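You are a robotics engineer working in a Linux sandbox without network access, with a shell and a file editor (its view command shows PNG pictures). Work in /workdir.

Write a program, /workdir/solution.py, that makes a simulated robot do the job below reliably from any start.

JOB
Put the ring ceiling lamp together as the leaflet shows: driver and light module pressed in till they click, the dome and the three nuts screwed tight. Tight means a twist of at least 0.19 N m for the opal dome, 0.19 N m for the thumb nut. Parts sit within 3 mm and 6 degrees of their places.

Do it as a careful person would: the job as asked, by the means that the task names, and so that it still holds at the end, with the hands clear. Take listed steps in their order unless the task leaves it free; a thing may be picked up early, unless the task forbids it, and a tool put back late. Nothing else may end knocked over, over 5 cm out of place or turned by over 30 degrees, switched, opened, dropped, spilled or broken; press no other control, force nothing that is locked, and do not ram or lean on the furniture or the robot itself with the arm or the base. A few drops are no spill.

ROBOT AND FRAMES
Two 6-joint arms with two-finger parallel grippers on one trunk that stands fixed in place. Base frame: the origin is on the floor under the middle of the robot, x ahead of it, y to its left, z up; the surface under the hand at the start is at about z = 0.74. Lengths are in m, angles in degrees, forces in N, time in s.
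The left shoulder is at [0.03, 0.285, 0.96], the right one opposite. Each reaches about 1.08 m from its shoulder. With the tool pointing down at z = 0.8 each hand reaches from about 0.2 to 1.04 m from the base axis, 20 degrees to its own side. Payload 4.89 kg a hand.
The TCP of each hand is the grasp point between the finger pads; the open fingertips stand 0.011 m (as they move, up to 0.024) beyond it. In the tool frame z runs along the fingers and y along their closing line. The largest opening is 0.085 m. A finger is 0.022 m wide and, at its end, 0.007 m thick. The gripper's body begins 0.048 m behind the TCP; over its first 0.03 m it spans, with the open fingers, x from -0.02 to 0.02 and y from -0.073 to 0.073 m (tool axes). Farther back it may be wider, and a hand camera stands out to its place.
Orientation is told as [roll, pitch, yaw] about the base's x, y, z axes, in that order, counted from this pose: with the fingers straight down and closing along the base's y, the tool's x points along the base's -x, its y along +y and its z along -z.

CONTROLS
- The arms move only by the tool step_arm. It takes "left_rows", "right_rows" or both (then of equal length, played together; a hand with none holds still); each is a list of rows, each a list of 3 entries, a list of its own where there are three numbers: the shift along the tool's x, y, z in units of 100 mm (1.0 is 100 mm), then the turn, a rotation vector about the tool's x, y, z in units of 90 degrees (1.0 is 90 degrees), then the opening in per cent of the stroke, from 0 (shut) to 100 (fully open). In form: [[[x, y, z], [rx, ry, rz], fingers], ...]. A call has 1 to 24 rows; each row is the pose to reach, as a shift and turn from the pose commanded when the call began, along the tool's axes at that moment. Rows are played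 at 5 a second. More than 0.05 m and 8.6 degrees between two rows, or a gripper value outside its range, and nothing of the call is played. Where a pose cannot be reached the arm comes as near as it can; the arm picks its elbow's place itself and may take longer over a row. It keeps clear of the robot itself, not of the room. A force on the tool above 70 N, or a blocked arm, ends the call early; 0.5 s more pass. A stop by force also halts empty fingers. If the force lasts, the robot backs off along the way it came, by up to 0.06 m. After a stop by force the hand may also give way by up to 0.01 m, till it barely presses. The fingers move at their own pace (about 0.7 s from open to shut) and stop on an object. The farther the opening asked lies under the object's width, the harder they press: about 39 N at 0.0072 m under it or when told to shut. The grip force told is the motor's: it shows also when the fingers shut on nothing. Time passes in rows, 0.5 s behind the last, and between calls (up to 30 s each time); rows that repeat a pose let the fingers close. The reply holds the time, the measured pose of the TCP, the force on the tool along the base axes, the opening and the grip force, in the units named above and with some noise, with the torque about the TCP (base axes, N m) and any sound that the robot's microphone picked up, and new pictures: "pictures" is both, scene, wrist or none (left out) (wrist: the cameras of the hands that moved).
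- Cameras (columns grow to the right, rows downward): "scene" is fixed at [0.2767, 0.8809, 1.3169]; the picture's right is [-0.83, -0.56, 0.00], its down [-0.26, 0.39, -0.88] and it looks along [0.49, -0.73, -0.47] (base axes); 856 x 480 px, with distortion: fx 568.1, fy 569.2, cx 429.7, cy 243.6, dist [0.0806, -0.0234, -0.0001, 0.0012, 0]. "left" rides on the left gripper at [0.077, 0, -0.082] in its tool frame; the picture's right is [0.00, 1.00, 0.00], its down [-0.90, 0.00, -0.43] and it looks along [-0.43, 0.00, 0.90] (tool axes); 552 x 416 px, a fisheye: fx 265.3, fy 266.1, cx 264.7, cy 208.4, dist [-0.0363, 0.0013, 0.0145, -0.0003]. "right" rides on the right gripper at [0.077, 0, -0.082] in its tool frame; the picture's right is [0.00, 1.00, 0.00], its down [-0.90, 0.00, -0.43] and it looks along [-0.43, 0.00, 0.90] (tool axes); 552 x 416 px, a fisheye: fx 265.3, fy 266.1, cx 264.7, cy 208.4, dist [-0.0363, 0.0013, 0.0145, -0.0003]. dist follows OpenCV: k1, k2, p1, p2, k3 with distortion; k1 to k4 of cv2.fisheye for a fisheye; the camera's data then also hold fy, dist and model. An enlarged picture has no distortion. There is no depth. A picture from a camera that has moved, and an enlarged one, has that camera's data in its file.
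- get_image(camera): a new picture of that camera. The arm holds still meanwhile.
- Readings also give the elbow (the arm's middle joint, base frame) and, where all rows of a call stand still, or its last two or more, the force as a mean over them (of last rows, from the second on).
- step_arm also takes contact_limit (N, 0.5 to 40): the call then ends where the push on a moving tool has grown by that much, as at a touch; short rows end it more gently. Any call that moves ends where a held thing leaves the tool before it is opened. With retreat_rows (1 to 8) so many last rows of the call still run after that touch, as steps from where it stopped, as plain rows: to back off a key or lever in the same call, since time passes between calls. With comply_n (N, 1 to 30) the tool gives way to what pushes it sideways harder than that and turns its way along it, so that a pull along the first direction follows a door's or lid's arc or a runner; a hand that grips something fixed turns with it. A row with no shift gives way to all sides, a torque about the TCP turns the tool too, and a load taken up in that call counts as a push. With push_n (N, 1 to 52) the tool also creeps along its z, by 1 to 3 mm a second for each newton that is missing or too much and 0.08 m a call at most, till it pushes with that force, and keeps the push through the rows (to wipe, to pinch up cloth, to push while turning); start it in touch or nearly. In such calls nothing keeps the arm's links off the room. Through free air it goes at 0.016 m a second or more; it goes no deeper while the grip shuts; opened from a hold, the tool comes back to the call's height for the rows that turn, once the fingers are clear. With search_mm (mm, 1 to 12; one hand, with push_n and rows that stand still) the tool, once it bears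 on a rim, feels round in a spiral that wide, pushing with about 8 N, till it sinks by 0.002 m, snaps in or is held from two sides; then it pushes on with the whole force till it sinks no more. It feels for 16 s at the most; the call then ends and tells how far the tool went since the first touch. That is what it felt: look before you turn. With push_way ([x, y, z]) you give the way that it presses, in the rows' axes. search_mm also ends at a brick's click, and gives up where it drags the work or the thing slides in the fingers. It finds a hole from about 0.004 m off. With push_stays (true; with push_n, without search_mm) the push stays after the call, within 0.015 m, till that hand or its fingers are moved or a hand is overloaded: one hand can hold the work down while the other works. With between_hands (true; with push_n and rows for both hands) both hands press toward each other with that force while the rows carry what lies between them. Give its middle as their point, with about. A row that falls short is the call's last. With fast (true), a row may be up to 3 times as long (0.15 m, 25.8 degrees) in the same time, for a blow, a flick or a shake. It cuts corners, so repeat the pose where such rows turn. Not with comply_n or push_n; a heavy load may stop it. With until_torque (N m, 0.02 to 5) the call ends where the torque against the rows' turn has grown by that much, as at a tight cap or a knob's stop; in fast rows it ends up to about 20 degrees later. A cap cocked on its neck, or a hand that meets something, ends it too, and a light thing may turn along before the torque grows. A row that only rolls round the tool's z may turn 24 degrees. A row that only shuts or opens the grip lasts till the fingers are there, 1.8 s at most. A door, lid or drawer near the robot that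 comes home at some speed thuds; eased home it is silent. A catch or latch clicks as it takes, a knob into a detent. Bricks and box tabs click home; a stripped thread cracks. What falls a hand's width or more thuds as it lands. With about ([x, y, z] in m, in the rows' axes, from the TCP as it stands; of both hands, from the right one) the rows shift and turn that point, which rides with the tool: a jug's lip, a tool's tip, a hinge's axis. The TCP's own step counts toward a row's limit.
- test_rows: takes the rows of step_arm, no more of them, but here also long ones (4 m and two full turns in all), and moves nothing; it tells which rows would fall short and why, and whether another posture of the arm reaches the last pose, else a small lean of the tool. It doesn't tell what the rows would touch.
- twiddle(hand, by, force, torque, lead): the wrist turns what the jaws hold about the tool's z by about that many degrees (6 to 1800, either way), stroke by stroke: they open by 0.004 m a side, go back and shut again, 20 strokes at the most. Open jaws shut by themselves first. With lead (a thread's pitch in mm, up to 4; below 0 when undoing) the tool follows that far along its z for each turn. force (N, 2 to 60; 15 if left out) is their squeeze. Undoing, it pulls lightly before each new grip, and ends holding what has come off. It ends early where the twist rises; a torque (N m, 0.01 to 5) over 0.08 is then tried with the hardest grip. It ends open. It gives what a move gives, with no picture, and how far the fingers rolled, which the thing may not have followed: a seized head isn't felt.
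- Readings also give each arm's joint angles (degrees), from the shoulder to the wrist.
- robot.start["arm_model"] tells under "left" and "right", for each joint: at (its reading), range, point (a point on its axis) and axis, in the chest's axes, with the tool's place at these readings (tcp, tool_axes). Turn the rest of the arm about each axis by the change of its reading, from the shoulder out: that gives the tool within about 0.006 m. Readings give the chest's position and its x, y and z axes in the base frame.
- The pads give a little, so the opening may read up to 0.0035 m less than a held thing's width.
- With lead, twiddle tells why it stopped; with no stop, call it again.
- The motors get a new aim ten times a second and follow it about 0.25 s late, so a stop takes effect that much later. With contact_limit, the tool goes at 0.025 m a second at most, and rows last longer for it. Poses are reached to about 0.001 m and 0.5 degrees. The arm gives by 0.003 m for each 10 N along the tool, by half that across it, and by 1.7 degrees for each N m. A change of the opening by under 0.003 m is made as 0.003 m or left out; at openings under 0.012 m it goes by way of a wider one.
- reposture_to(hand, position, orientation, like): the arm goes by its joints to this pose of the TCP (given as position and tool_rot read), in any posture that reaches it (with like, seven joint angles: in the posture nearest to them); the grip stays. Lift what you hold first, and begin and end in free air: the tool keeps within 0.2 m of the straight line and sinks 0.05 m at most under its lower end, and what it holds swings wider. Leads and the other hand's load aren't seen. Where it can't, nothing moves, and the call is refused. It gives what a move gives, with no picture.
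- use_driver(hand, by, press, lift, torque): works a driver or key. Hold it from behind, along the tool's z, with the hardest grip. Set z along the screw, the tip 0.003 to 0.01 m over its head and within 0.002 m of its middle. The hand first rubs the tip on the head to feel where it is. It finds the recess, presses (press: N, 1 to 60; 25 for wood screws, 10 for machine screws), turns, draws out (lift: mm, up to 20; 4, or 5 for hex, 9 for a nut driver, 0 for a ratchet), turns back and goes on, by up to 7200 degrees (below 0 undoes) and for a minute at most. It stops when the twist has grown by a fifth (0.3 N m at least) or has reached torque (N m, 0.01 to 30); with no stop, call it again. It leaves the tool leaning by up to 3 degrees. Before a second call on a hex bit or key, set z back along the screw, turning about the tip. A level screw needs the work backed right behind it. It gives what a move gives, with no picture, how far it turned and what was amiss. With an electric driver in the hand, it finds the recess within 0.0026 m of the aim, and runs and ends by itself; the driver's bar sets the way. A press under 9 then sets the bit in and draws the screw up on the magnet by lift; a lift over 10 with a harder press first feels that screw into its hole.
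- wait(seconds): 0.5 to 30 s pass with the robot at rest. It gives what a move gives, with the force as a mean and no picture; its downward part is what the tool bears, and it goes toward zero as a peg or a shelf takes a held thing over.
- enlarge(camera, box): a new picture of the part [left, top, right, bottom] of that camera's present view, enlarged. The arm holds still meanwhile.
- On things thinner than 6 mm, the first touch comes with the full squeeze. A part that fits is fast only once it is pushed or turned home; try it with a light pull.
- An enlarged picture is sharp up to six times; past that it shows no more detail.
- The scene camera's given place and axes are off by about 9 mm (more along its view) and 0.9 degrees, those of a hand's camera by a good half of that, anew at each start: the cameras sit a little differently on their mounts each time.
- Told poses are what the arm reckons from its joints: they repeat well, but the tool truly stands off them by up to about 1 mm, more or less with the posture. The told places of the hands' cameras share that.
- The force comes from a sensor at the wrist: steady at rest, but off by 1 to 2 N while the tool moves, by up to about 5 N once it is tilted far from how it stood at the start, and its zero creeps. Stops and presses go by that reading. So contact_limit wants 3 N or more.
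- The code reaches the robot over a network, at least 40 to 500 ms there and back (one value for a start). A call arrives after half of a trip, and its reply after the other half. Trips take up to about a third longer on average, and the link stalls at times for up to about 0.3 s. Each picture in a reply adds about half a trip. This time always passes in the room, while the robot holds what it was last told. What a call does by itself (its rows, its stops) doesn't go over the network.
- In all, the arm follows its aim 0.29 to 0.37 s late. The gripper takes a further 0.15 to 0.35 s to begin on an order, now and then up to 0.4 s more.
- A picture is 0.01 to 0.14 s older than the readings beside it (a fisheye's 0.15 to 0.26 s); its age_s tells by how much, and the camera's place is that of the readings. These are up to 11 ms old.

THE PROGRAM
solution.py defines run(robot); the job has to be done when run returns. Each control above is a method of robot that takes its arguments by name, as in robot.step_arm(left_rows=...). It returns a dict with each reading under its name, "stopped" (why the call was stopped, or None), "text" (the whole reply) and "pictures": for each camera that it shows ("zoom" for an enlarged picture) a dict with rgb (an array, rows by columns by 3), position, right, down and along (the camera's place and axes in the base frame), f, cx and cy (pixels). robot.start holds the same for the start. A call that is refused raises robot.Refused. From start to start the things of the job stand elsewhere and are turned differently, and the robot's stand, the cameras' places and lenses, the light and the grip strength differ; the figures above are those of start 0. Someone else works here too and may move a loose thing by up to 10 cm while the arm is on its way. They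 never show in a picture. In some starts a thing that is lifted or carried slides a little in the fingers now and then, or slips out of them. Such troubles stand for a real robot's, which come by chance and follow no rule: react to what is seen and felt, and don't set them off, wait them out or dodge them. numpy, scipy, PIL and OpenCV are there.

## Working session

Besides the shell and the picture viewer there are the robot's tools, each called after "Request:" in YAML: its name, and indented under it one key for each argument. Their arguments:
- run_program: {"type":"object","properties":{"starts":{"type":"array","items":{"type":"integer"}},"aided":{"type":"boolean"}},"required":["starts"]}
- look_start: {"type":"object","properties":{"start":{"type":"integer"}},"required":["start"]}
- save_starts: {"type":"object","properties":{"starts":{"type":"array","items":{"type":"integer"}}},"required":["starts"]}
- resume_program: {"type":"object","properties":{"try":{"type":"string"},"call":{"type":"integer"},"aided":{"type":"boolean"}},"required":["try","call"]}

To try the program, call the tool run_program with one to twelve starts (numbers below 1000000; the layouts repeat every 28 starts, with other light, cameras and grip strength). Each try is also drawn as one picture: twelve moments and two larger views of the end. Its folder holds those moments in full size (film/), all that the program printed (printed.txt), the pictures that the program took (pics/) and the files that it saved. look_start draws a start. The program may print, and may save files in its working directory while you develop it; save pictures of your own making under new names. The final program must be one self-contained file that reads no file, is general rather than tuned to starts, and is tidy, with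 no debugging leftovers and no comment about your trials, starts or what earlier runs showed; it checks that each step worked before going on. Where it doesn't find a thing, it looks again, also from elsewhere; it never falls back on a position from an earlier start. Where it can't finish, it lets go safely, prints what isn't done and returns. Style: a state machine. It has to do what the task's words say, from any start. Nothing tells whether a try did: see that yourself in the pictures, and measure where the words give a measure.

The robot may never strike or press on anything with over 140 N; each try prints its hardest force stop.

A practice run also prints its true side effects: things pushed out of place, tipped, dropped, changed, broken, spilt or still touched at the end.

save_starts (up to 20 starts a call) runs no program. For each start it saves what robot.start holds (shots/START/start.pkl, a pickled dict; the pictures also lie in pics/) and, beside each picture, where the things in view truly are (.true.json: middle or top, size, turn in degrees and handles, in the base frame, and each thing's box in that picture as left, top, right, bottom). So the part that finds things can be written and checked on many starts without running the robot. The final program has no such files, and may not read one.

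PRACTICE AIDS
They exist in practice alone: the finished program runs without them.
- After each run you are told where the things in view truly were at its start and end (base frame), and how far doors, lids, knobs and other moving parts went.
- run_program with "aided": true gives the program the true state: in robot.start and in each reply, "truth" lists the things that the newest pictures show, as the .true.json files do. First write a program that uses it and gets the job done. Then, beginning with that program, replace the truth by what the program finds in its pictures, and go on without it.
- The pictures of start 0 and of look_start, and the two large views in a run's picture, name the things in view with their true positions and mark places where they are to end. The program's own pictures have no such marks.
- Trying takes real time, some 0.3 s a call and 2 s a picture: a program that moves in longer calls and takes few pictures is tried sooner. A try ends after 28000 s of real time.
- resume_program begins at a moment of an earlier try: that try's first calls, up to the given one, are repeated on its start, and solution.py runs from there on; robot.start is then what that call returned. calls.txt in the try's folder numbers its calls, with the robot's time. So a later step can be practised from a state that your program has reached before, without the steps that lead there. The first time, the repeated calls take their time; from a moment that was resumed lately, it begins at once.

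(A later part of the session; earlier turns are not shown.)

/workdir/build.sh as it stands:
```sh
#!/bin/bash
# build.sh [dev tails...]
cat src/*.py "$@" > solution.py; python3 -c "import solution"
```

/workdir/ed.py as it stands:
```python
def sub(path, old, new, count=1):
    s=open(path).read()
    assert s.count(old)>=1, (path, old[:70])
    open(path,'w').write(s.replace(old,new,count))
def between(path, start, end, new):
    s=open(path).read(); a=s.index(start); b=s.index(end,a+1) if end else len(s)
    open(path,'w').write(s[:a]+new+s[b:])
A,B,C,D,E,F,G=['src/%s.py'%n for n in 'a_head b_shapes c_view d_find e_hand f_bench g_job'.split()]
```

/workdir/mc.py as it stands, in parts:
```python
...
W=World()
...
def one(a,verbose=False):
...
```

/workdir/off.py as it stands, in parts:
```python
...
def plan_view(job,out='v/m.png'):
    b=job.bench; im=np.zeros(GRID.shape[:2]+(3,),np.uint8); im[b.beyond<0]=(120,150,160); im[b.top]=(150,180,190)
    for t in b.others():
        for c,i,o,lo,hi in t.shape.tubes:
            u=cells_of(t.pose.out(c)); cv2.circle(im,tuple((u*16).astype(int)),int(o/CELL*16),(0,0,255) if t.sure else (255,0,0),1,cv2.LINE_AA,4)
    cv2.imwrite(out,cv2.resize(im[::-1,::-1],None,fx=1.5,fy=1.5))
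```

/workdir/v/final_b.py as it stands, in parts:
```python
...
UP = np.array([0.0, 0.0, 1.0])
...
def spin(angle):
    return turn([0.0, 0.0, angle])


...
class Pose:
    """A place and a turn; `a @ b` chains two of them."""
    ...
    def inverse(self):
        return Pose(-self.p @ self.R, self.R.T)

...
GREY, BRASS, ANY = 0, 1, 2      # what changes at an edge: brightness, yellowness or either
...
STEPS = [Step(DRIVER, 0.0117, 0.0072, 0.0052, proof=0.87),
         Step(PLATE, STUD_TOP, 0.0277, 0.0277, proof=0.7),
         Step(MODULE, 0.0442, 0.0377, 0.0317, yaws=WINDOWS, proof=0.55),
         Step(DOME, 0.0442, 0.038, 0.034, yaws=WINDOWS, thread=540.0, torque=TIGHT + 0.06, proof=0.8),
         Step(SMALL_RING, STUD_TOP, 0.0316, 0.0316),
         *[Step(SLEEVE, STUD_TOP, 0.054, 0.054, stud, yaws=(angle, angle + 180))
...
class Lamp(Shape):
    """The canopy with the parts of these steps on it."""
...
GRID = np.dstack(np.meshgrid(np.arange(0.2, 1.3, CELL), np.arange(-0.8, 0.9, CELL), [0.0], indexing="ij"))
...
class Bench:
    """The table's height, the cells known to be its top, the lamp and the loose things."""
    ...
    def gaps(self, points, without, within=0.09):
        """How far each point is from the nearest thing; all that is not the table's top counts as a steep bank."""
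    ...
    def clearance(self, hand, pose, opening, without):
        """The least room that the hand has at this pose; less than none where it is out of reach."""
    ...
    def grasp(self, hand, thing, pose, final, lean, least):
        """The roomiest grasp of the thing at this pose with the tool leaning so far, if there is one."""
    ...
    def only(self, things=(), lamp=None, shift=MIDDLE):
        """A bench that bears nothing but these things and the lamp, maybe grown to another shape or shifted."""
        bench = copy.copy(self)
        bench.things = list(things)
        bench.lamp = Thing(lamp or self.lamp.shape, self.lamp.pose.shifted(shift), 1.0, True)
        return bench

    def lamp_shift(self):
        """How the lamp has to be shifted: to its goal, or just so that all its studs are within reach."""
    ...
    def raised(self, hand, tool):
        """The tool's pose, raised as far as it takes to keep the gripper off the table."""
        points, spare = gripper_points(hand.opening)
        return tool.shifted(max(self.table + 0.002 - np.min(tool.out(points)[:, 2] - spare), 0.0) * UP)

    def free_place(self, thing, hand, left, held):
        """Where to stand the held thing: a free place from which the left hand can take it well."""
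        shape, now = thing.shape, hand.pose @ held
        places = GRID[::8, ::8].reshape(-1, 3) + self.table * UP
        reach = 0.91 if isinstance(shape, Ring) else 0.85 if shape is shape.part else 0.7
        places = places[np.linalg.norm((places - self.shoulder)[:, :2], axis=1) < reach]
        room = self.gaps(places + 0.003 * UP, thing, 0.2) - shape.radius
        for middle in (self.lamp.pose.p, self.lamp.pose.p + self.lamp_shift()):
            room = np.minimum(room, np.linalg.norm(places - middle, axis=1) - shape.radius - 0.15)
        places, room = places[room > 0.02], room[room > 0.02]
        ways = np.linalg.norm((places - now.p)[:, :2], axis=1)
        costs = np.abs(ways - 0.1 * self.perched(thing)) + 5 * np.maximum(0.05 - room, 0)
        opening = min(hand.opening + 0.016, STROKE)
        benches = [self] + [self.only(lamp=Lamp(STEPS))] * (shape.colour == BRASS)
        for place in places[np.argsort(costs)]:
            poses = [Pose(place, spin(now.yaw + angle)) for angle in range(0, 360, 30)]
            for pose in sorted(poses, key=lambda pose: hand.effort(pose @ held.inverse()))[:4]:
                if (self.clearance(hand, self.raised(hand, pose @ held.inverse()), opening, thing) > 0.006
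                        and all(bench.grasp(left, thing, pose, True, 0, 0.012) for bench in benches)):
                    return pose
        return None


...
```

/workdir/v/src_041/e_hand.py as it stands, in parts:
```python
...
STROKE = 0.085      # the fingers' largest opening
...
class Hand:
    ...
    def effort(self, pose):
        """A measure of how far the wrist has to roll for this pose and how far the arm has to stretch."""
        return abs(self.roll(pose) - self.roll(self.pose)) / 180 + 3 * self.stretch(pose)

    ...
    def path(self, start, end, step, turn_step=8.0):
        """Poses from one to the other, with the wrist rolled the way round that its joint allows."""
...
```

```bash
cd /workdir; cat > v/dbg.py <<'EOF'
import sys; sys.path.insert(0,'.')
from mc import *
import mc
orig=Bench.free_place
def fp(self,thing,hand,left,held):
    r=orig(self,thing,hand,left,held)
    if r is None:
        shape, now = thing.shape, hand.pose @ held
        places = GRID[::8, ::8].reshape(-1, 3) + self.table * UP
        reach = 0.91 if isinstance(shape, Ring) else 0.85 if shape is shape.part else 0.7
        d=np.linalg.norm((places - self.shoulder)[:, :2], axis=1)
        room = self.gaps(places + 0.003 * UP, thing, 0.2) - shape.radius
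        for middle in (self.lamp.pose.p, self.lamp.pose.p + self.lamp_shift()):
            room = np.minimum(room, np.linalg.norm(places - middle, axis=1) - shape.radius - 0.15)
        print('NONE',shape.name,hand.name,'n',((room>.02)&(d<reach)).sum(),[(round(x,2),int(((room>.02)&(d<x)).sum())) for x in (.72,.75,.8)])
        opening = min(hand.opening + 0.016, STROKE)
        benches = [self] + [self.only(lamp=Lamp(STEPS))] * (shape.colour == BRASS)
        for place,rm,dd in zip(places[(room>.02)&(d<.8)],room[(room>.02)&(d<.8)],d[(room>.02)&(d<.8)]):
            poses = [Pose(place, spin(now.yaw + angle)) for angle in range(0, 360, 30)]
            out=[]
            for pose in sorted(poses, key=lambda pose: hand.effort(pose @ held.inverse())):
                c=self.clearance(hand, self.raised(hand, pose @ held.inverse()), opening, thing)
                out.append(('c' if c>.006 else '-')+('g' if all(bench.grasp(left, thing, pose, True, 0, 0.012) for bench in benches) else '-'))
            print(place.round(2),'%.2f %.3f'%(dd,rm),' '.join(out))
    return r
Bench.free_place=fp
import io,contextlib
b=io.StringIO()
with contextlib.redirect_stdout(b): one((sys.argv[1],int(sys.argv[2])),True)
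t=b.getvalue(); print(t[t.find('NONE'):][:6000]); plan_view(W.job)
EOF
python3 v/dbg.py 036_start140 402; cat src/e_hand.py
```

```text
NONE sleeve on its side left n 345 [(0.72, 362), (0.75, 392), (0.8, 447)]
[ 0.48 -0.26  0.74] 0.80 0.027 -- -- -- c- -- -- -- -g -- -g -- --
[ 0.48 -0.24  0.74] 0.78 0.027 -- -- -- c- -- -- -g -g -- -- -- --
[ 0.48 -0.22  0.74] 0.77 0.029 -- -- -- c- -- -- -g -g -- -- -- --
[ 0.48 -0.2   0.74] 0.75 0.029 -- -- -- c- c- -- -g -g -- -- -- --
[ 0.48 -0.18  0.74] 0.73 0.029 -- -- -- c- c- -- -g -g -- -- -- --
[ 0.48 -0.16  0.74] 0.72 0.029 -- -g -- c- c- -- -g -g -- -- -- --
[ 0.48 -0.14  0.74] 0.70 0.029 -g -- -- c- c- -- -g -g -- -- -- --
[ 0.48 -0.12  0.74] 0.68 0.029 -g -- -- c- c- -g -- -g -- -- -- --
[ 0.48 -0.1   0.74] 0.67 0.029 -g -- -- c- c- -g -g -g c- -- c- --
[ 0.48 -0.08  0.74] 0.65 0.029 -g -- -- c- c- -- -- -g -- c- c- --
[ 0.48 -0.06  0.74] 0.64 0.029 -g -g -- -- c- -g -- -g -- c- c- c-
[ 0.48 -0.04  0.74] 0.62 0.029 -g -g -- c- c- -g -- -- -- c- c- c-
[ 0.48 -0.02  0.74] 0.61 0.029 -g -g -- c- -- -g -- -- -- -- c- c-
[ 0.48 -0.    0.74] 0.59 0.029 -g -g -- c- -- -g -- -- -- -- c- c-
[0.48 0.02 0.74] 0.58 0.029 -g -g -- c- c- -g -g -- -- c- c- c-
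[0.48 0.04 0.74] 0.57 0.029 -g -g -- c- c- -- -g -g -- c- c- c-
[0.48 0.06 0.74] 0.55 0.029 -g -g -- c- c- -- -- -g -- c- c- c-
[0.48 0.08 0.74] 0.54 0.031 -- -g -- c- c- -- -- -g -- c- c- c-
[0.48 0.1  0.74] 0.53 0.029 -- -g -- -- c- -- -- -- -- c- c- c-
[0.48 0.12 0.74] 0.52 0.029 -- -g -- -- -- -- -- -- -- c- -- c-
[0.48 0.14 0.74] 0.50 0.030 -- -g -- -- -- -- -- -- -- c- -- c-
[0.48 0.16 0.74] 0.49 0.029 -g -- -- -- -- -- -- -- -- c- c- c-
[0.48 0.18 0.74] 0.48 0.029 -g -- -- -- -- -g -- -- -- -- -- c-
[0.48 0.2  0.74] 0.47 0.029 -g -- -- -- c- -g -- -- -- -- -- c-
[0.48 0.22 0.74] 0.47 0.029 -g -- -- -- c- -g -- -- -- -- -- c-
[0.48 0.24 0.74] 0.46 0.031 -g -- -- -- c- -- -g -- -- -- c- --
[0.48 0.26 0.74] 0.45 0.032 -g -- -- -- c- -- -g -- -- c- -- --
[0.48 0.28 0.74] 0.44 0.032 -- -- -- -- c- -- -g -g -- c- -- --
[0.48 0.3  0.74] 0.44 0.032 -- -- -- -- c- -- -g -g -- c- c- c-
[0.48 0.32 0.74] 0.43 0.032 -g -g -- -- c- -- -g -g -- c- c- c-
[0.48 0.34 0.74] 0.43 0.032 -g -g -g -- -- -- c- -g -- c- c- c-
[0.48 0.36 0.74] 0.42 0.032 -g -g -g -- -- -- c- -g -- c- c- c-
[0.48 0.38 0.74] 0.42 0.032 -g -g -g -- -- -- c- -g -- c- c- c-
[0.48 0.4  0.74] 0.42 0.032 -g -g -g -- -- -- -- c- -g c- c- c-
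[0.48 0.42 0.74] 0.42 0.032 -g -g -g -- -- -- -- -g c- c- c- c-
[0.48 0.44 0.74] 0.42 0.032 -g -g -g -- -- -- -- -g c- c- c- c-
[0.48 0.46 0.74] 0.42 0.032 -g -g -g -- -- -- -- -g c- c- c- c-
[0.48 0.48 0.74] 0.42 0.032 -g -g -- -- -- -- -- -g c- c- c- c-
[0.48 0.5  0.74] 0.43 0.033 -g -g -- -- -- -- -- -g -- c- c- c-
[0.48 0.52 0.74] 0.43 0.032 -g -g -- -- -- -- -- -g -- c- c- c-
[0.48 0.54 0.74] 0.44 0.032 -g -g -- -- -- -- -- -g -- c- c- c-
[0.48 0.56 0.74] 0.44 0.032 -g -g -- -- -- -- -- -g -- c- c- c-
[0.48 0.58 0.74] 0.45 0.032 -g -g -g -- -- -- -- -- -- c- c- c-
[0.48 0.6  0.74] 0.46 0.032 -g -g -g -- -- -- -- -- -- c- c- c-
[0.48 0.62 0.74] 0.47 0.033 -g -g -- -- -- -- -- -- -- c- c- c-
[0.48 0.64 0.74] 0.47 0.034 -g -g -- -- -- -- -- -- -- c- -- c-
[0.48 0.66 0.74] 0.48 0.034 -g -g -- -- -- -- -- -- -- c- -- c-
[0.48 0.68 0.74] 0.49 0.034 -g -g -- -- -- -- -- -- -- c- -- --
[0.48 0.7  0.74] 0.50 0.023 -- -g -- -- -- -- -- -- -- c- -- --
[ 0.5  -0.24  0.74] 0.79 0.045 c- -- -- c- -- -- -- -g -- -g -- --
[ 0.5  -0.22  0.74] 0.78 0.047 c- -- -- c- -- -- -g -g -- -g -- --
[ 0.5  -0.2   0.74] 0.76 0.047 c- -- -- c- -- -- -g -g -- -g -- --
[ 0.5  -0.18  0.74] 0.74 0.047 -- -- -- c- c- -- -g -g -- -g -- --
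[ 0.5  -0.16  0.74] 0.73 0.047 -- -g -- c- c- -- -g -g -- -g -- --
[ 0.5  -0.14  0.74] 0.71 0.047 -g -- -- c- c- -- -g -g -- -g -- --
[ 0.5  -0.12  0.74] 0.70 0.047 -g -- -- c- c- -- -- -g -- -- -- --
[ 0.5  -0.1   0.74] 0.68 0.047 -g -- -- -- -- -- -- -g -- -- c- --
[ 0.5  -0.08  0.74] 0.67 0.047 -g -- -- -- -- -- -- -- -- -- c- --
[ 0.5  -0.06  0.74] 0.65 0.047 -g -g -- -- -- -g -- -g -- c- c- c-
[ 0.5  -0.04  0.74] 0.64 0.047 -g -g -- -- -- -g -- -- -- -- c- c-
[ 0.5  -0.02  0.74] 0.62 0.047 -g -g -- c- -- -g -- -- -- -- c- c-
[ 0.5  -0.    0.74] 0.61 0.047 -g -g -- c- -- -g -- -- -- -- c- c-
[0.5  0.02 0.74] 0.59 0.047 -g -- -- c- -- -- -- -- -- -- c- c-
[0.5  0.04 0.74] 0.58 0.047 -g -- -- -- -- -- -- -- -- -- c- --
[0.5  0.06 0.74] 0.57 0.047 -g -- -- -- -- -- -- -- -- c- c- c-
[0.5  0.08 0.74] 0.56 0.048 -g -g -- -- -- -- -- -- -- c- c- c-
[0.5  0.1  0.74] 0.54 0.047 -g -g -- -- -- -- -- -- -- c- -- c-
[0.5  0.12 0.74] 0.53 0.047 -g -g -- -- -- -- -- -- -- c- -- c-
[0.5  0.14 0.74] 0.52 0.047 -g -g -- -- -- -- -- -- -- c- -- c-
[0.5  0.16 0.74] 0.51 0.047 -g -g -- -- -- -- -- -- -- c- -- c-
[0.5  0.18 0.74] 0.50 0.047 -g -- -- -- -- -g -- -- -- c- -- --
[0.5  0.2  0.74] 0.49 0.047 -g -- -- -- c- -g -- -- -- c- -- c-
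[0.5  0.22 0.74] 0.48 0.047 -- -- -- -- c- -g -- -- -- -- -- c-
[0.5  0.24 0.74] 0.48 0.048 -- -- -- -- c- -- -g -- -- -- -- --
[0.5  0.26 0.74] 0.47 0.049 -- -- -- -- c- -- -g -- -- c- -- --
[0.5  0.28 0.74] 0.46 0.049 -- -- -- -- c- -- -g -g -- c- -- --
[0.5  0.3  0.74] 0.46 0.049 -- -- -- -- c- -- -g -g -- c- -- --
[0.5  0.32 0.74] 0.45 0.049 -- -- -- -- c- -- -g -g -- c- c- c-
[0.5  0.34 0.74] 0.45 0.049 -g -g -g -- -- -- c- -g -- c- c- c-
[0.5  0.36 0.74] 0.44 0.049 -g -g -g -- -- -- c- -g -- c- c- c-
[0.5  0.38 0.74] 0.44 0.049 -g -g -g -- -- -- c- -g -- c- c- c-
[0.5  0.4  0.74] 0.44 0.049 -g -g -g -- -- -- -- -g c- c- c- c-
[0.5  0.42 0.74] 0.44 0.049 -g -g -g -- -- -- -- -g c- c- c- c-
[0.5  0.44 0.74] 0.44 0.049 -g -g -g -- -- -- -- -g c- c- c- c-
[0.5  0.46 0.74] 0.44 0.049 -g -g -g -- -- -- -- -g c- c- c- c-
[0.5  0.48 0.74] 0.44 0.049 -g -g -g -- -- -- -- -g c- c- c- c-
[0.5  0.5  0.74] 0.45 0.050 -g -g -g -- -- -- -- -g c- c- c- c-
[0.5  0.52 0.74] 0.45 0.049 -g -g -- -- -- -- -- -g c- c- c- c-
[0.5  0.54 0.74] 0.46 0.049 -g -g -- -- -- -- -- -g -- c- c- c-
[0.5  0.56 0.74] 0.46 0.049 -g -g -- -- -- -- -- -g -- c- c- c-
[0.5  0.58 0.74] 0.47 0.049 -g -g -- -- -- -- -- -g -- c- c- c-
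[0.5  0.6  0.74] 0.48

# ---------------------------------------------------------------------------------------------
# A hand
# ---------------------------------------------------------------------------------------------

STROKE = 0.085      # the fingers' largest opening
ROLL = 162.0        # how far the wrist may roll either way


def tool_pose(p, yaw, lean=(0.0, 0.0, 0.0)):
    """The tool's pose with the fingers down, turned by `yaw` and then leant by a rotation vector."""
    return Pose(p, turn(lean) @ spin(yaw) @ DOWN)


@functools.lru_cache
def gripper_points(opening):
    """Points on the gripper's skin in the tool frame, and how much room to spare each one needs."""
    points, spare = [], []
    for index, (low, high) in enumerate(gripper_boxes(opening)):
        step, room = (0.005, 0.0) if index < 12 else (0.012, 0.006)
        sides = [np.linspace(a, b, int((b - a) / step) + 2) for a, b in zip(low, high)]
        box = np.array(list(itertools.product(*sides)))
        points.append(box[np.any((box == low) | (box == high), 1)])
        spare.append(np.full(len(points[-1]), room))
    return np.vstack(points), np.concatenate(spare)


class Stopped(Exception):
    """A move through free air ended early."""


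class Hand:
    """One arm with its gripper and camera."""

    def __init__(self, robot, name):
        self.robot, self.name = robot, name
        self.side = 1 if name == "left" else -1
        self.shoulder = np.add(robot.start["chest position"], robot.start["arm_model"][name]["point"][0])
        self.mount = Pose(CAMERA_AT, CAMERA_AXES)
        self.calibrated = False
        self.parked = False
        self.reply = robot.start
        self.aim = self.pose
        self.asked = STROKE
        self.resting = True

    def reading(self, what):
        return np.array(self.reply[self.name + "_" + what])

    @property
    def pose(self):
        angles = Rotation.from_euler("xyz", self.reading("tool_rot"), degrees=True)
        return Pose(self.reading("position"), angles.as_matrix() @ DOWN)

    @property
    def opening(self):
        return float(self.reading("opening"))

    def posture(self, pose):
        """The arm's bearing at this pose of the tool, and its joints from the hand to the forearm's end."""
        last = pose.p - 0.242 * pose.R[:, 2] - self.shoulder
        out = bearing(last) + self.side * np.degrees(np.arcsin(0.127 / max(np.hypot(*last[:2]), 0.13)))
        middle = last - 0.1 * unit(np.cross(pose.R[:, 2], heading(out + 90)))
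        return out, np.array([last, middle, (middle @ heading(out)) * heading(out) + middle[2] * UP])

    def stretch(self, pose):
        """The distance from the shoulder to the forearm's end."""
        return float(np.linalg.norm(self.posture(pose)[1][2]))

    def roll(self, pose):
        """How far the wrist is rolled from its middle at this pose."""
        last, middle, _ = self.posture(pose)[1]
        return bearing((middle - last) @ pose.R)

    def yaw(self, pose):
        """The tool's yaw at this pose, counted on past a half turn where the wrist's roll takes it there."""
        about = self.posture(pose)[0] + self.roll(pose)
        return about + wrap(Pose(R=pose.R @ DOWN).yaw - about)

    def reaches(self, pose, stretch=0.806):
        return 0.3 < self.stretch(pose) < stretch and abs(self.roll(pose)) < ROLL

    def effort(self, pose):
        """A measure of how far the wrist has to roll for this pose and how far the arm has to stretch."""
        return abs(self.roll(pose) - self.roll(self.pose)) / 180 + 3 * self.stretch(pose)

    def body(self, pose, opening):
        """Points of the gripper and the wrist at this pose, and the room that each one needs."""
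        skin, joints = gripper_points(opening), self.posture(pose)[1]
        joints = np.vstack([joints, np.outer([0.9, 0.8, 0.7], joints[2])]) + self.shoulder
        return np.vstack([pose.out(skin[0]), joints]), np.r_[skin[1], np.full(len(joints), 0.065)]

    def facing(self, point, lean, aside=0.0):
        """The tool at this point with its camera on the robot's side, or turned `aside`, and leaning outward."""
        out = bearing(point - self.shoulder)
        return tool_pose(point, out + aside, -lean * heading(out + 90))

    def viewpoint(self, point, height, aside=0.0, least_lean=0, ahead=0.015):
        """A pose within reach from which the camera looks down on the point, the TCP this high above it."""
        for lean in range(least_lean, 61, 5):
            pose = self.facing(point, lean, aside)
            pose = pose.shifted(-pose.R @ [ahead, 0.0, height / np.cos(np.radians(lean))])
            pose = pose.at_height(point[2] + height)
            if self.reaches(pose, 0.8):
                break
        return pose

    def path(self, start, end, step, turn_step=8.0):
        """Poses from one to the other, with the wrist rolled the way round that its joint allows."""
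        leans = [lean_of(-pose.R[:, 2]) for pose in (start, end)]
        yaws = [self.yaw(pose) for pose in (start, end)]
        angle = abs(yaws[1] - yaws[0]) + np.linalg.norm(leans[1] - leans[0])
        count = int(np.ceil(max(np.linalg.norm(end.p - start.p) / step, angle / turn_step, 1)))
        return [tool_pose(*(a + (b - a) * t for a, b in ((start.p, end.p), yaws, leans)))
                for t in np.arange(1, count + 1) / count]

    def play(self, poses, **options):
        """Moves through the poses; tells whether all of them were played."""
        self.resting = self.parked = False
        for first in range(0, len(poses), 20):
            chunk = poses[first:first + 20]
            rows = [[(10 * self.aim.into(pose.p)).tolist(), (turn_of(self.aim.R.T @ pose.R) / 90).tolist(),
                     100 * self.asked / STROKE] for pose in chunk]
            self.reply = self.robot.step_arm(**{self.name + "_rows": rows}, **options)
            self.aim = chunk[-1].at_height(self.pose.p[2]) if "push_n" in options else chunk[-1]
            if self.reply["stopped"]:
                self.aim = self.pose
                return False
        return True

    def go(self, *targets, step=0.04, **options):
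        """Moves along straight lines, easing in and out."""
        poses, start = [], self.aim
        for target in targets:
            poses += self.path(start, target, step)
            start = target
        if np.linalg.norm(poses[0].p - self.aim.p) > 0.012:
            poses = self.path(self.aim, poses[0], step / 2, 90.0) + poses[1:]
            before = poses[-2] if len(poses) > 1 else self.aim
            poses = poses[:-1] + self.path(before, poses[-1], step / 3, 90.0)
        done = self.play(poses, **options)
        if done and self.strays(0.0012, 0.7) and np.linalg.norm(self.reading("force")) < 8:
            self.rest()
            if self.strays(0.0012, 0.7):
                self.aim = self.pose
        return done

    def move(self, *targets, step=0.04):
        if not self.go(*targets, step=step):
            raise Stopped

    def strays(self, distance, angle, target=None):
        target = target or self.aim
        return (np.linalg.norm(self.pose.p - target.p) > distance
                or np.linalg.norm(turn_of(target.R @ self.pose.R.T)) > angle)

    def corrected(self, target):
        """The aim that takes the tool from where it truly stands to the target."""
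        return Pose(self.aim.p + target.p - self.pose.p, target.R @ self.pose.R.T @ self.aim.R)

    def settle(self, target):
        """Brings the tool as near to the target as the joints' friction lets it come."""
        for _ in range(3):
            if apart(self.pose.p, target.p) < 0.0003 and not self.strays(0.001, 0.4, target):
                break
            self.play(self.path(self.aim, self.corrected(target), 0.01))

    def fingers(self, opening):
        self.asked = float(np.clip(opening, 0.0, STROKE))
        self.play([self.aim] * 2)

    @property
    def laden(self):
        return self.asked == 0 and self.opening > 0.005

    def holds(self, width):
        return self.laden and -0.0045 < self.opening - width < 0.004

    def rest(self):
        self.reply = self.robot.wait(seconds=0.5)
        self.resting = True

    def view(self, points=None):
        """A picture from the hand's camera: the whole of it, or enlarged around the points."""
        if not self.resting:
            self.rest()
        if points is None:
            picture = self.robot.get_image(camera=self.name)["pictures"][self.name]
        else:
            whole = View(self.robot.start["pictures"][self.name], MIDDLE, STROKE, self.mount)
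            whole.camera = self.pose @ self.mount
            pixels = whole.project(points)
            low, high = np.clip([pixels.min(0), pixels.max(0)], 0, whole.size - 1)
            half = min(max(np.max(high - low) / 2, 45), 170)
            middle = np.clip((low + high) / 2, half, whole.size - 1 - half)
            box = np.round(np.r_[middle - half, middle + half]).astype(int).tolist()
            picture = self.robot.enlarge(camera=self.name, box=box)["pictures"]["zoom"]
        return View(picture, self.pose.p, self.opening, self.mount)
```

View /workdir/v/m.png

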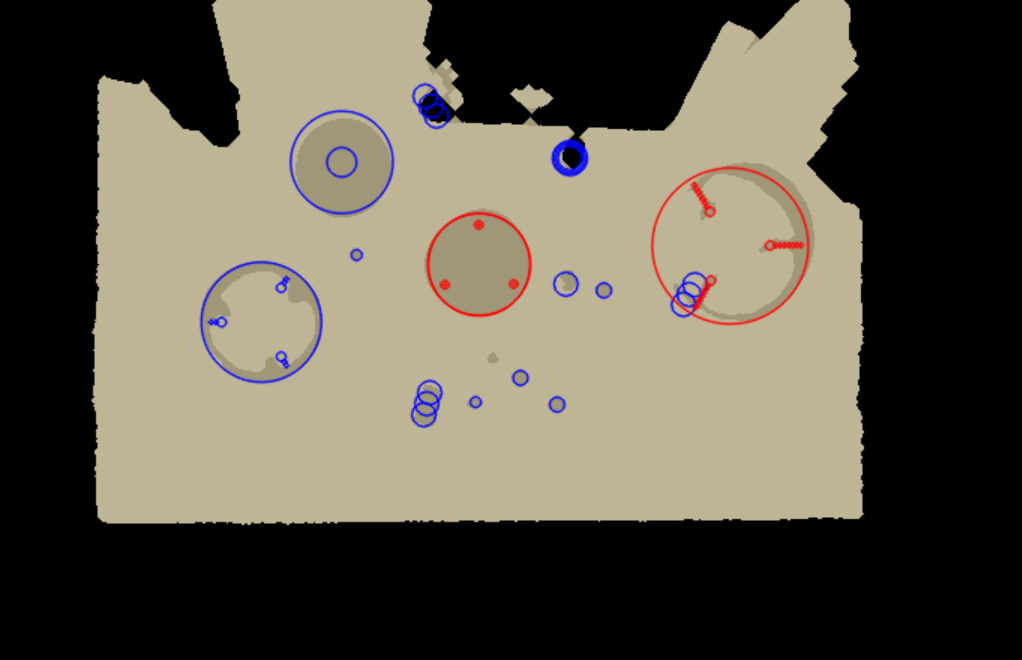

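```bash
cd /workdir; cat > v/e.py <<'EOF'
from ed import *
sub(F,'"""Where to stand the held thing: a free place from which the left hand can take it well."""','"""Where to stand the held thing: a free place, best one from which the left hand can take it well."""')
sub(F,'''        benches = [self] + [self.only(lamp=Lamp(STEPS))] * (shape.colour == BRASS)
        for place in places[np.argsort(costs)]:
''','''        ahead = [self] + [self.only(lamp=Lamp(STEPS))] * (shape.colour == BRASS)
        for benches, place in itertools.product((ahead, []), places[np.argsort(costs)]):
''')
EOF
PYTHONPATH=. python3 v/e.py; ./build.sh dev/common.py; grep FAIL v/mc2.txt | grep -v " 260 " | while read a r s x; do python3 mc.py $r $s | tail -1 | cut -c1-200; done
```

```text
('040_start43', 169, 12, ['(slip driver on its head)', '(slip driver on its side)', '(slip nut on its side)', '(moved nut on its side)', '(slip nut)'], 27, 5.150942484)
('030_start58', 194, 12, ['(slip driver)', '(slip driver on its side)', '(moved light module)', '(slip light module on its head)', '(slip light module on its side)', '(slip light module on its side)',
('036_start140', 210, 12, ['(slip driver on its head)', '(slip nut on its rims)', '(moved sleeve)', '(moved nut)'], 26, 15.090543763)
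('037_start168', 224, 12, ['(slip sleeve on its side)', '(slip driver on its head)', '(slip nut)', '(slip nut)'], 28, 7.978696811999999)
('045_start71', 373, 12, ['(slip nut)', '(slip nut on its head)', '(moved nut)', '(moved small ring)', '(slip sleeve)', '(moved nut)', '(slip nut on its side)'], 25, 9.09450702)
('036_start140', 402, 12, ['(slip sleeve on its head)', '(moved cover plate)', '(slip sleeve on its head)', '(moved nut)'], 24, 8.560531507)
('036_start140', 466, 12, ['(slip sleeve on its head)', '(slip light module)', '(slip dome)', '(slip dome)', '(slip nut)', '(moved nut)', '(slip nut on its side)', '(moved nut on its side)', '(slip la
('045_start80', 574, 12, ['(slip nut on its side)', 'lamp pushed nut on its side', 'lamp pushed nut on its side', '(slip dome)', '(moved sleeve)', '(moved nut)', '(slip nut on its rims)', '(moved nut)
('030_start58', 578, 12, ['(slip cover plate)', '(slip light module on its head)', '(moved nut)', '(slip sleeve on its head)', '(slip nut)', '(slip cover plate)', '(moved cover plate)', '(slip light m
('032_start84', 588, 12, ['(slip cover plate)', '(slip light module on its head)', '(slip sleeve on its head)', '(slip sleeve)'], 26, 6.8291313890000005)
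('040_start52', 626, 12, ['(moved nut)', '(moved nut)', '(moved driver)', '(slip driver on its head)', '(slip cover plate)', '(slip light module on its side)', '(moved light module on its side)', '(sl
('030_start56', 640, 12, ['(slip driver)', '(moved light module)', '(slip dome)', '(slip dome)', '(slip dome)', '(slip dome)', '(slip dome)', '(slip dome)', '(slip nut on its head)'], 28, 7.298176348)
('032_start84', 652, 12, ['(slip sleeve on its head)', '(slip driver on its head)', '(slip driver on its side)', '(slip driver on its head)', '(moved driver on its head)', '(moved driver on its head)'
('037_start170', 674, 0, ['(slip cover plate)', '(moved cover plate)', '(slip driver on its head)', '(slip driver on its head)'], 9, 5.013835446000001)
```

```bash
cd /workdir; python3 mc.py 030_start60 260 > v/o.txt; grep -n "" v/o.txt | awk '$3==7 || $2==7' | cut -c1-130 | head -40; grep -E "^(SET_DOWN|LOOK) [0-9]+ \('sleeve" v/o.txt | cut -c1-120 | tail -12
```

```text
73:CHOOSE 7 ('sleeve', [0.881, 0.451, 0.74], False) [0.797 0.064 0.74 ] (moved sleeve)
74:LOOK 7 ('sleeve', [0.72, 0.122, 0.74], False) [0.797 0.064 0.74 ] (moved sleeve)
75:PICK 7 ('sleeve', [0.72, 0.122, 0.74], False) [0.797 0.064 0.74 ] (moved sleeve)
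76:CHOOSE 7 ('sleeve', [0.72, 0.122, 0.74], False) [0.797 0.064 0.74 ] (moved sleeve)
77:LOOK 7 ('nut', [0.588, 0.043, 0.74], False) [0.797 0.064 0.74 ] (moved sleeve)
78:CHOOSE 7 ('nut', [0.588, 0.043, 0.74], False) [0.797 0.064 0.74 ] (moved sleeve)
79:LOOK 7 ('nut', [0.683, -0.087, 0.74], False) [0.797 0.064 0.74 ] (moved sleeve)
80:CHOOSE 7 ('nut', [0.683, -0.086, 0.74], False) [0.797 0.064 0.74 ] (moved sleeve)
81:SURVEY 7 ('nut', [0.683, -0.086, 0.74], False) [0.797 0.064 0.74 ] (moved sleeve)
82:CHOOSE 7 ('nut', [0.683, -0.086, 0.74], False) [0.797 0.064 0.74 ] (moved sleeve)
83:LOOK 7 ('sleeve', [0.72, 0.122, 0.74], False) [0.797 0.064 0.74 ] (moved sleeve)
84:PICK 7 ('sleeve', [0.72, 0.122, 0.74], False) [0.797 0.064 0.74 ] (moved sleeve)
85:CHOOSE 7 ('sleeve', [0.72, 0.122, 0.74], False) [0.797 0.064 0.74 ] (moved sleeve)
86:LOOK 7 ('nut', [0.9, 0.32, 0.74], False) [0.797 0.064 0.74 ] (moved sleeve)
87:CHOOSE 7 ('nut', [0.9, 0.32, 0.74], False) [0.797 0.064 0.74 ] (moved sleeve)
88:LOOK 7 ('nut', [0.588, 0.043, 0.74], False) [0.797 0.064 0.74 ] (moved sleeve)
89:CHOOSE 7 ('nut', [0.588, 0.043, 0.74], False) [0.797 0.064 0.74 ] (moved sleeve)
90:LOOK 7 ('nut', [0.683, -0.086, 0.74], False) [0.797 0.064 0.74 ] (moved sleeve)
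91:CHOOSE 7 ('nut', [0.683, -0.086, 0.74], False) [0.797 0.064 0.74 ] (moved sleeve)
92:SURVEY 7 ('nut', [0.683, -0.086, 0.74], False) [0.797 0.064 0.74 ] (moved sleeve)
93:CHOOSE 7 ('nut', [0.683, -0.086, 0.74], False) [0.797 0.064 0.74 ] (moved sleeve)
94:LOOK 7 ('sleeve', [0.72, 0.122, 0.74], False) [0.797 0.064 0.74 ] (moved sleeve)
95:PICK 7 ('sleeve', [0.72, 0.122, 0.74], False) [0.797 0.064 0.74 ] (moved sleeve)
96:CHOOSE 7 ('sleeve', [0.72, 0.122, 0.74], False) [0.797 0.064 0.74 ] (moved sleeve)
97:LOOK 7 ('nut', [0.9, 0.32, 0.74], False) [0.797 0.064 0.74 ] (moved sleeve)
98:CHOOSE 7 ('nut', [0.9, 0.32, 0.74], False) [0.797 0.064 0.74 ] (moved sleeve)
99:LOOK 7 ('nut', [0.588, 0.043, 0.74], False) [0.797 0.064 0.74 ] (moved sleeve)
100:CHOOSE 7 None [0.797 0.064 0.74 ] (moved nut)
101:LOOK 7 ('nut', [0.683, -0.086, 0.74], False) [0.797 0.064 0.74 ] (moved nut)
102:CHOOSE 7 ('nut', [0.683, -0.086, 0.74], False) [0.797 0.064 0.74 ] (moved nut)
103:LOOK 7 ('nut', [0.569, 0.01, 0.74], False) [0.797 0.064 0.74 ] (moved nut)
104:CHOOSE 7 ('nut', [0.569, 0.012, 0.74], False) [0.797 0.064 0.74 ] (moved nut)
105:SURVEY 7 ('nut', [0.569, 0.012, 0.74], False) [0.797 0.064 0.74 ] (moved nut)
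106:CHOOSE 7 ('nut', [0.569, 0.012, 0.74], False) [0.797 0.064 0.74 ] (moved nut)
107:LOOK 7 ('sleeve', [0.72, 0.122, 0.74], False) [0.797 0.064 0.74 ] (moved nut)
108:PICK 7 ('sleeve', [0.72, 0.122, 0.74], False) [0.797 0.064 0.74 ] (moved nut)
109:CHOOSE 7 ('sleeve', [0.72, 0.122, 0.74], False) [0.797 0.064 0.74 ] (moved nut)
110:LOOK 7 ('nut', [0.9, 0.32, 0.74], False) [0.797 0.064 0.74 ] (moved nut)
111:CHOOSE 7 ('nut', [0.9, 0.32, 0.74], False) [0.797 0.064 0.74 ] (moved nut)
112:LOOK 7 ('nut', [0.683, -0.086, 0.74], False) [0.797 0.064 0.74 ] (moved nut)
LOOK 5 ('sleeve', [0.676, 0.142, 0.74], False) [0.797 0.064 0.74 ] (moved small ring)
LOOK 5 ('sleeve', [0.834, 0.29, 0.74], False) [0.797 0.064 0.74 ] (moved sleeve)
LOOK 6 ('sleeve', [0.881, 0.452, 0.74], False) [0.797 0.064 0.74 ] (moved sleeve)
LOOK 7 ('sleeve', [0.72, 0.122, 0.74], False) [0.797 0.064 0.74 ] (moved sleeve)
LOOK 7 ('sleeve', [0.72, 0.122, 0.74], False) [0.797 0.064 0.74 ] (moved sleeve)
LOOK 7 ('sleeve', [0.72, 0.122, 0.74], False) [0.797 0.064 0.74 ] (moved sleeve)
LOOK 7 ('sleeve', [0.72, 0.122, 0.74], False) [0.797 0.064 0.74 ] (moved nut)
LOOK 7 ('sleeve', [0.72, 0.122, 0.74], False) [0.797 0.064 0.74 ] (moved nut)
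LOOK 7 ('sleeve', [0.72, 0.122, 0.74], False) [0.797 0.064 0.74 ] (moved nut)
LOOK 7 ('sleeve', [0.72, 0.122, 0.74], False) [0.797 0.064 0.74 ] (moved nut)
```

```bash
cd /workdir; python3 mc.py 037_start170 674 | tail -32 | cut -c1-150; python3 v/dbg.py 037_start170 674 | head -30
```

```text
SET_DOWN 0 ('sleeve', [0.751, 0.194, 0.74], True) [0.871 0.104 0.74 ] (slip cover plate)
CHOOSE 0 ('sleeve', [0.64, 0.24, 0.74], True) [0.871 0.104 0.74 ] (slip cover plate)
LOOK 0 ('cover plate', [0.885, 0.301, 0.74], True) [0.871 0.104 0.74 ] (slip cover plate)
PICK 0 ('cover plate', [0.924, 0.289, 0.74], True) [0.871 0.104 0.74 ] (moved cover plate)
SET_DOWN 0 ('cover plate', [0.924, 0.289, 0.74], True) [0.871 0.104 0.74 ] (moved cover plate)
CHOOSE 0 ('cover plate', [0.9, 0.38, 0.74], True) [0.871 0.104 0.74 ] (moved cover plate)
DRAW_LAMP 0 ('cover plate', [0.9, 0.38, 0.74], True) [0.871 0.104 0.74 ] (moved cover plate)
INSPECT 0 ('cover plate', [0.9, 0.38, 0.74], True) [0.835 0.13  0.74 ] (moved cover plate)
CHOOSE 0 ('cover plate', [0.9, 0.38, 0.74], True) [0.835 0.13  0.74 ] (moved cover plate)
LOOK 0 ('driver', [0.725, -0.073, 0.74], False) [0.835 0.13  0.74 ] (moved cover plate)
PICK 0 ('driver', [0.726, -0.071, 0.74], False) [0.835 0.13  0.74 ] (moved cover plate)
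RECOVER 0 ('driver', [0.726, -0.071, 0.74], False) [0.835 0.13  0.74 ] (slip driver on its head)
INSPECT 0 ('driver', [0.726, -0.071, 0.74], False) [0.835 0.13  0.74 ] (slip driver on its head)
SEARCH 0 ('driver', [0.726, -0.071, 0.74], False) [0.835 0.13  0.74 ] (slip driver on its head)
CHOOSE 0 ('driver', [0.726, -0.071, 0.74], False) [0.835 0.13  0.74 ] (slip driver on its head)
LOOK 0 ('driver', [0.742, -0.058, 0.74], False) [0.835 0.13  0.74 ] (slip driver on its head)
PICK 0 ('driver on its head', [0.742, -0.058, 0.74], False) [0.835 0.13  0.74 ] (slip driver on its head)
SET_DOWN 0 ('driver on its side', [0.742, -0.058, 0.74], False) [0.835 0.13  0.74 ] (slip driver on its head)
CHOOSE 0 ('driver on its side', [0.52, -0.02, 0.74], False) [0.835 0.13  0.74 ] (slip driver on its head)
LOOK 0 ('driver on its side', [0.52, -0.02, 0.74], False) [0.835 0.13  0.74 ] (slip driver on its head)
PICK 0 ('driver on its side', [0.52, -0.02, 0.74], False) [0.835 0.13  0.74 ] (slip driver on its head)
RECOVER 0 ('driver on its side', [0.52, -0.02, 0.74], False) [0.835 0.13  0.74 ] (slip driver on its head)
INSPECT 0 ('driver on its side', [0.52, -0.02, 0.74], False) [0.835 0.13  0.74 ] (slip driver on its head)
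SEARCH 0 ('driver on its side', [0.52, -0.02, 0.74], False) [0.835 0.13  0.74 ] (slip driver on its head)
CHOOSE 0 ('driver on its side', [0.52, -0.02, 0.74], False) [0.835 0.13  0.74 ] (slip driver on its head)
LOOK 0 ('driver', [0.54, -0.059, 0.74], False) [0.835 0.13  0.74 ] (slip driver on its head)
PICK 0 ('driver on its head', [0.54, -0.06, 0.74], False) [0.835 0.13  0.74 ] (slip driver on its head)
SET_DOWN 0 ('driver on its side', [0.54, -0.06, 0.74], False) [0.835 0.13  0.74 ] (slip driver on its head)
PUT_DOWN 0 ('driver on its side', [0.54, -0.06, 0.74], False) [0.835 0.13  0.74 ] (slip driver on its head)
FINISH 0 ('driver on its side', [0.54, -0.06, 0.74], False) [0.835 0.13  0.74 ] (slip driver on its head)
Not done: driver, cover plate, light module, dome, small ring, sleeve, sleeve, sleeve, large ring, nut, nut, nut
('037_start170', 674, 0, ['(slip cover plate)', '(moved cover plate)', '(slip driver on its head)', '(slip driver on its head)'], 9, 4.922225115)
NONE driver on its side left n 211 [(0.72, 218), (0.75, 229), (0.8, 247)]
[ 0.5  -0.24  0.74] 0.79 0.026 -- -- -- c- -- c- -g -- -g -- -- --
[ 0.5  -0.22  0.74] 0.78 0.026 -- -- -- c- -- c- -g -- -g -- -- --
[ 0.5  -0.2   0.74] 0.76 0.026 -- -- -- c- -g -- -g c- -g -- -- --
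[ 0.5  -0.18  0.74] 0.74 0.027 -- -- -- c- -g -g -- c- -g -- -- --
[ 0.5  -0.16  0.74] 0.73 0.026 -- -- -- -- c- -- -- -- -g -- c- --
[ 0.5  -0.14  0.74] 0.71 0.028 -- -- -- -- c- -g c- -- -g -- c- --
[ 0.5  -0.12  0.74] 0.70 0.026 -- -g -- -- c- -g c- -g -- -- c- --
[ 0.5  -0.1   0.74] 0.68 0.026 -- -g -- -- c- -g -- -g -- -- c- --
[ 0.5  -0.08  0.74] 0.67 0.026 -- -- -- -- c- -g -- -g -- -- c- --
[ 0.5  -0.06  0.74] 0.65 0.026 -g -g -- -g c- -- -- -g c- -- c- --
[ 0.5  -0.04  0.74] 0.64 0.030 -g -g -- -- c- -- -- -g -- -- c- --
[ 0.5  -0.02  0.74] 0.62 0.031 -g -g -- -- c- -- c- -g -- c- -- --
[ 0.5  -0.    0.74] 0.61 0.031 -g -- -g -- c- -- -- -g -- c- -- c-
[0.5  0.02 0.74] 0.59 0.031 -g -- -g -- c- -g -- -g -- c- c- --
[0.5  0.04 0.74] 0.58 0.031 -g -- -g -- -- -- -- -g -- c- c- --
[0.5  0.06 0.74] 0.57 0.031 -g -- -g -- -- -- -- -- -- c- c- --
[0.5  0.08 0.74] 0.56 0.031 -g -g -- -- -- c- -- -- -- c- c- --
[0.5  0.1  0.74] 0.54 0.031 -g -g -- -- -- -- -- c- -- c- c- --
[0.5  0.12 0.74] 0.53 0.031 -- -g -- -- -- -- -- c- -- -- c- --
[0.5  0.14 0.74] 0.52 0.031 -- -g -- -- -- -- -- -- -- -- c- --
[0.5  0.16 0.74] 0.51 0.031 -- -g -- -- -- -- -- -- -- -- c- --
[0.5  0.18 0.74] 0.50 0.029 -- -g -- -- -- -- -- -- -- -- c- --
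[0.5  0.2  0.74] 0.49 0.029 -- -g -- -- -- -- -- -- -- -- c- --
[0.5  0.22 0.74] 0.48 0.031 -- -g -- -g -- -- -- c- -- -- c- --
[0.5  0.24 0.74] 0.48 0.028 -- -- -g -g -- -- -- -- c- -- c- --
[0.5  0.26 0.74] 0.47 0.031 -- -- -- -g -- -- -- -- c- -- -- --
[0.5  0.28 0.74] 0.46 0.031 -- -- -g -g -- -- -- -- c- -- -- --
[0.5  0.3  0.74] 0.46 0.031 -- -- -g -g -- -- -- -- -- c- -- --
[0.5  0.32 0.74] 0.45 0.029 -g -g -g -g -- -- -- -- -- c- -- --
```

```bash
cd /workdir; cat > v/e.py <<'EOF'
from ed import *
sub(F,'for benches, place in itertools.product((ahead, []), places[np.argsort(costs)]):','for (benches, count), place in itertools.product([(ahead, 4), ([], 12)], places[np.argsort(costs)]):')
sub(F,'hand.effort(pose @ held.inverse()))[:4]:','hand.effort(pose @ held.inverse()))[:count]:')
EOF
PYTHONPATH=. python3 v/e.py; ./build.sh dev/common.py; python3 mc.py 037_start170 674 | tail -1 | cut -c1-300; nproc; timeout 520 env NP=3 python3 mc.py 700 900 > v/mc3.txt; grep -c . v/mc3.txt; grep FAIL v/mc3.txt; grep -v "{}" v/mc3.txt
```

```text
('037_start170', 674, 12, ['(slip cover plate)', '(moved cover plate)', '(slip driver on its head)', '(slip driver on its head)', '(slip driver on its head)', '(moved cover plate)', '(moved sleeve)', '(moved large ring)'], 27, 6.88062375)
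2
196
```

```bash
cd /workdir; cat src/a_head.py
```

```text
"""Assemble the ring ceiling lamp as its leaflet shows.

The left hand builds the lamp; the right hand brings parts that lie beyond the left one's reach.
Every part is found with the hand cameras, by laying a model of its edges over the picture.
Lengths are in metres and angles in degrees, unless a name says otherwise.
"""
import collections
import copy
import enum
import functools
import itertools

import cv2
import numpy as np
from scipy import ndimage
from scipy.spatial.transform import Rotation

UP = np.array([0.0, 0.0, 1.0])
DOWN = np.diag([-1.0, 1.0, -1.0])               # the tool's axes with the fingers straight down
CAMERA_AT = np.array([0.077, 0.0, -0.082])      # a hand's camera in its tool frame
CAMERA_AXES = Rotation.from_euler("y", -25.5, degrees=True).as_matrix() @ np.array(
    [[0.0, -1.0, 0.0], [1.0, 0.0, 0.0], [0.0, 0.0, 1.0]])


# ---------------------------------------------------------------------------------------------
# Poses
# ---------------------------------------------------------------------------------------------

def turn(vector):
    """The rotation matrix of a rotation vector in degrees."""
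    return Rotation.from_rotvec(np.array(vector, float), degrees=True).as_matrix()


def turn_of(matrix):
    return Rotation.from_matrix(matrix).as_rotvec(degrees=True)


def spin(angle):
    return turn([0.0, 0.0, angle])


def heading(angle):
    return np.array([np.cos(np.radians(angle)), np.sin(np.radians(angle)), 0.0])


def bearing(vector):
    return float(np.degrees(np.arctan2(vector[1], vector[0])))


def wrap(angle, period=360.0):
    return (angle + period / 2) % period - period / 2


def unit(vectors):
    return vectors / (np.linalg.norm(vectors, axis=-1, keepdims=True) + 1e-12)


def apart(a, b):
    """The level distance between two points."""
    return float(np.hypot(a[0] - b[0], a[1] - b[1]))


def lean_of(axis):
    """The smallest rotation vector that takes the vertical to this axis."""
    across = np.cross(UP, axis)
    return unit(across) * np.degrees(np.arctan2(np.linalg.norm(across), axis[2]))


def lattice(reach, step, axes=np.eye(3)[:2]):
    """Shifts that cover a square spanned by two axes."""
    line_up = np.arange(-reach, reach + step / 2, step)
    return np.array(list(itertools.product(line_up, line_up))) @ axes


class Pose:
    """A place and a turn; `a @ b` chains two of them."""

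    def __init__(self, p=(0.0, 0.0, 0.0), R=None):
        self.p = np.array(p, float)
        self.R = np.eye(3) if R is None else R

    def __matmul__(self, other):
        return Pose(self.R @ other.p + self.p, self.R @ other.R)

    def inverse(self):
        return Pose(-self.p @ self.R, self.R.T)

    def out(self, points):
        return np.asarray(points) @ self.R.T + self.p

    def into(self, points):
        return (np.asarray(points) - self.p) @ self.R

    def shifted(self, by):
        return Pose(self.p + by, self.R)

    def turned(self, vector, about=None):
        """The pose turned by a rotation vector about a point, its own origin if left out."""
        about = self.p if about is None else about
        return Pose(about + turn(vector) @ (self.p - about), turn(vector) @ self.R)

    def at_height(self, z):
        return Pose([self.p[0], self.p[1], z], self.R)

    @property
    def tilt(self):
        return float(np.linalg.norm(lean_of(self.R[:, 2])))

    @property
    def yaw(self):
        return bearing((turn(-lean_of(self.R[:, 2])) @ self.R)[:, 0])
```

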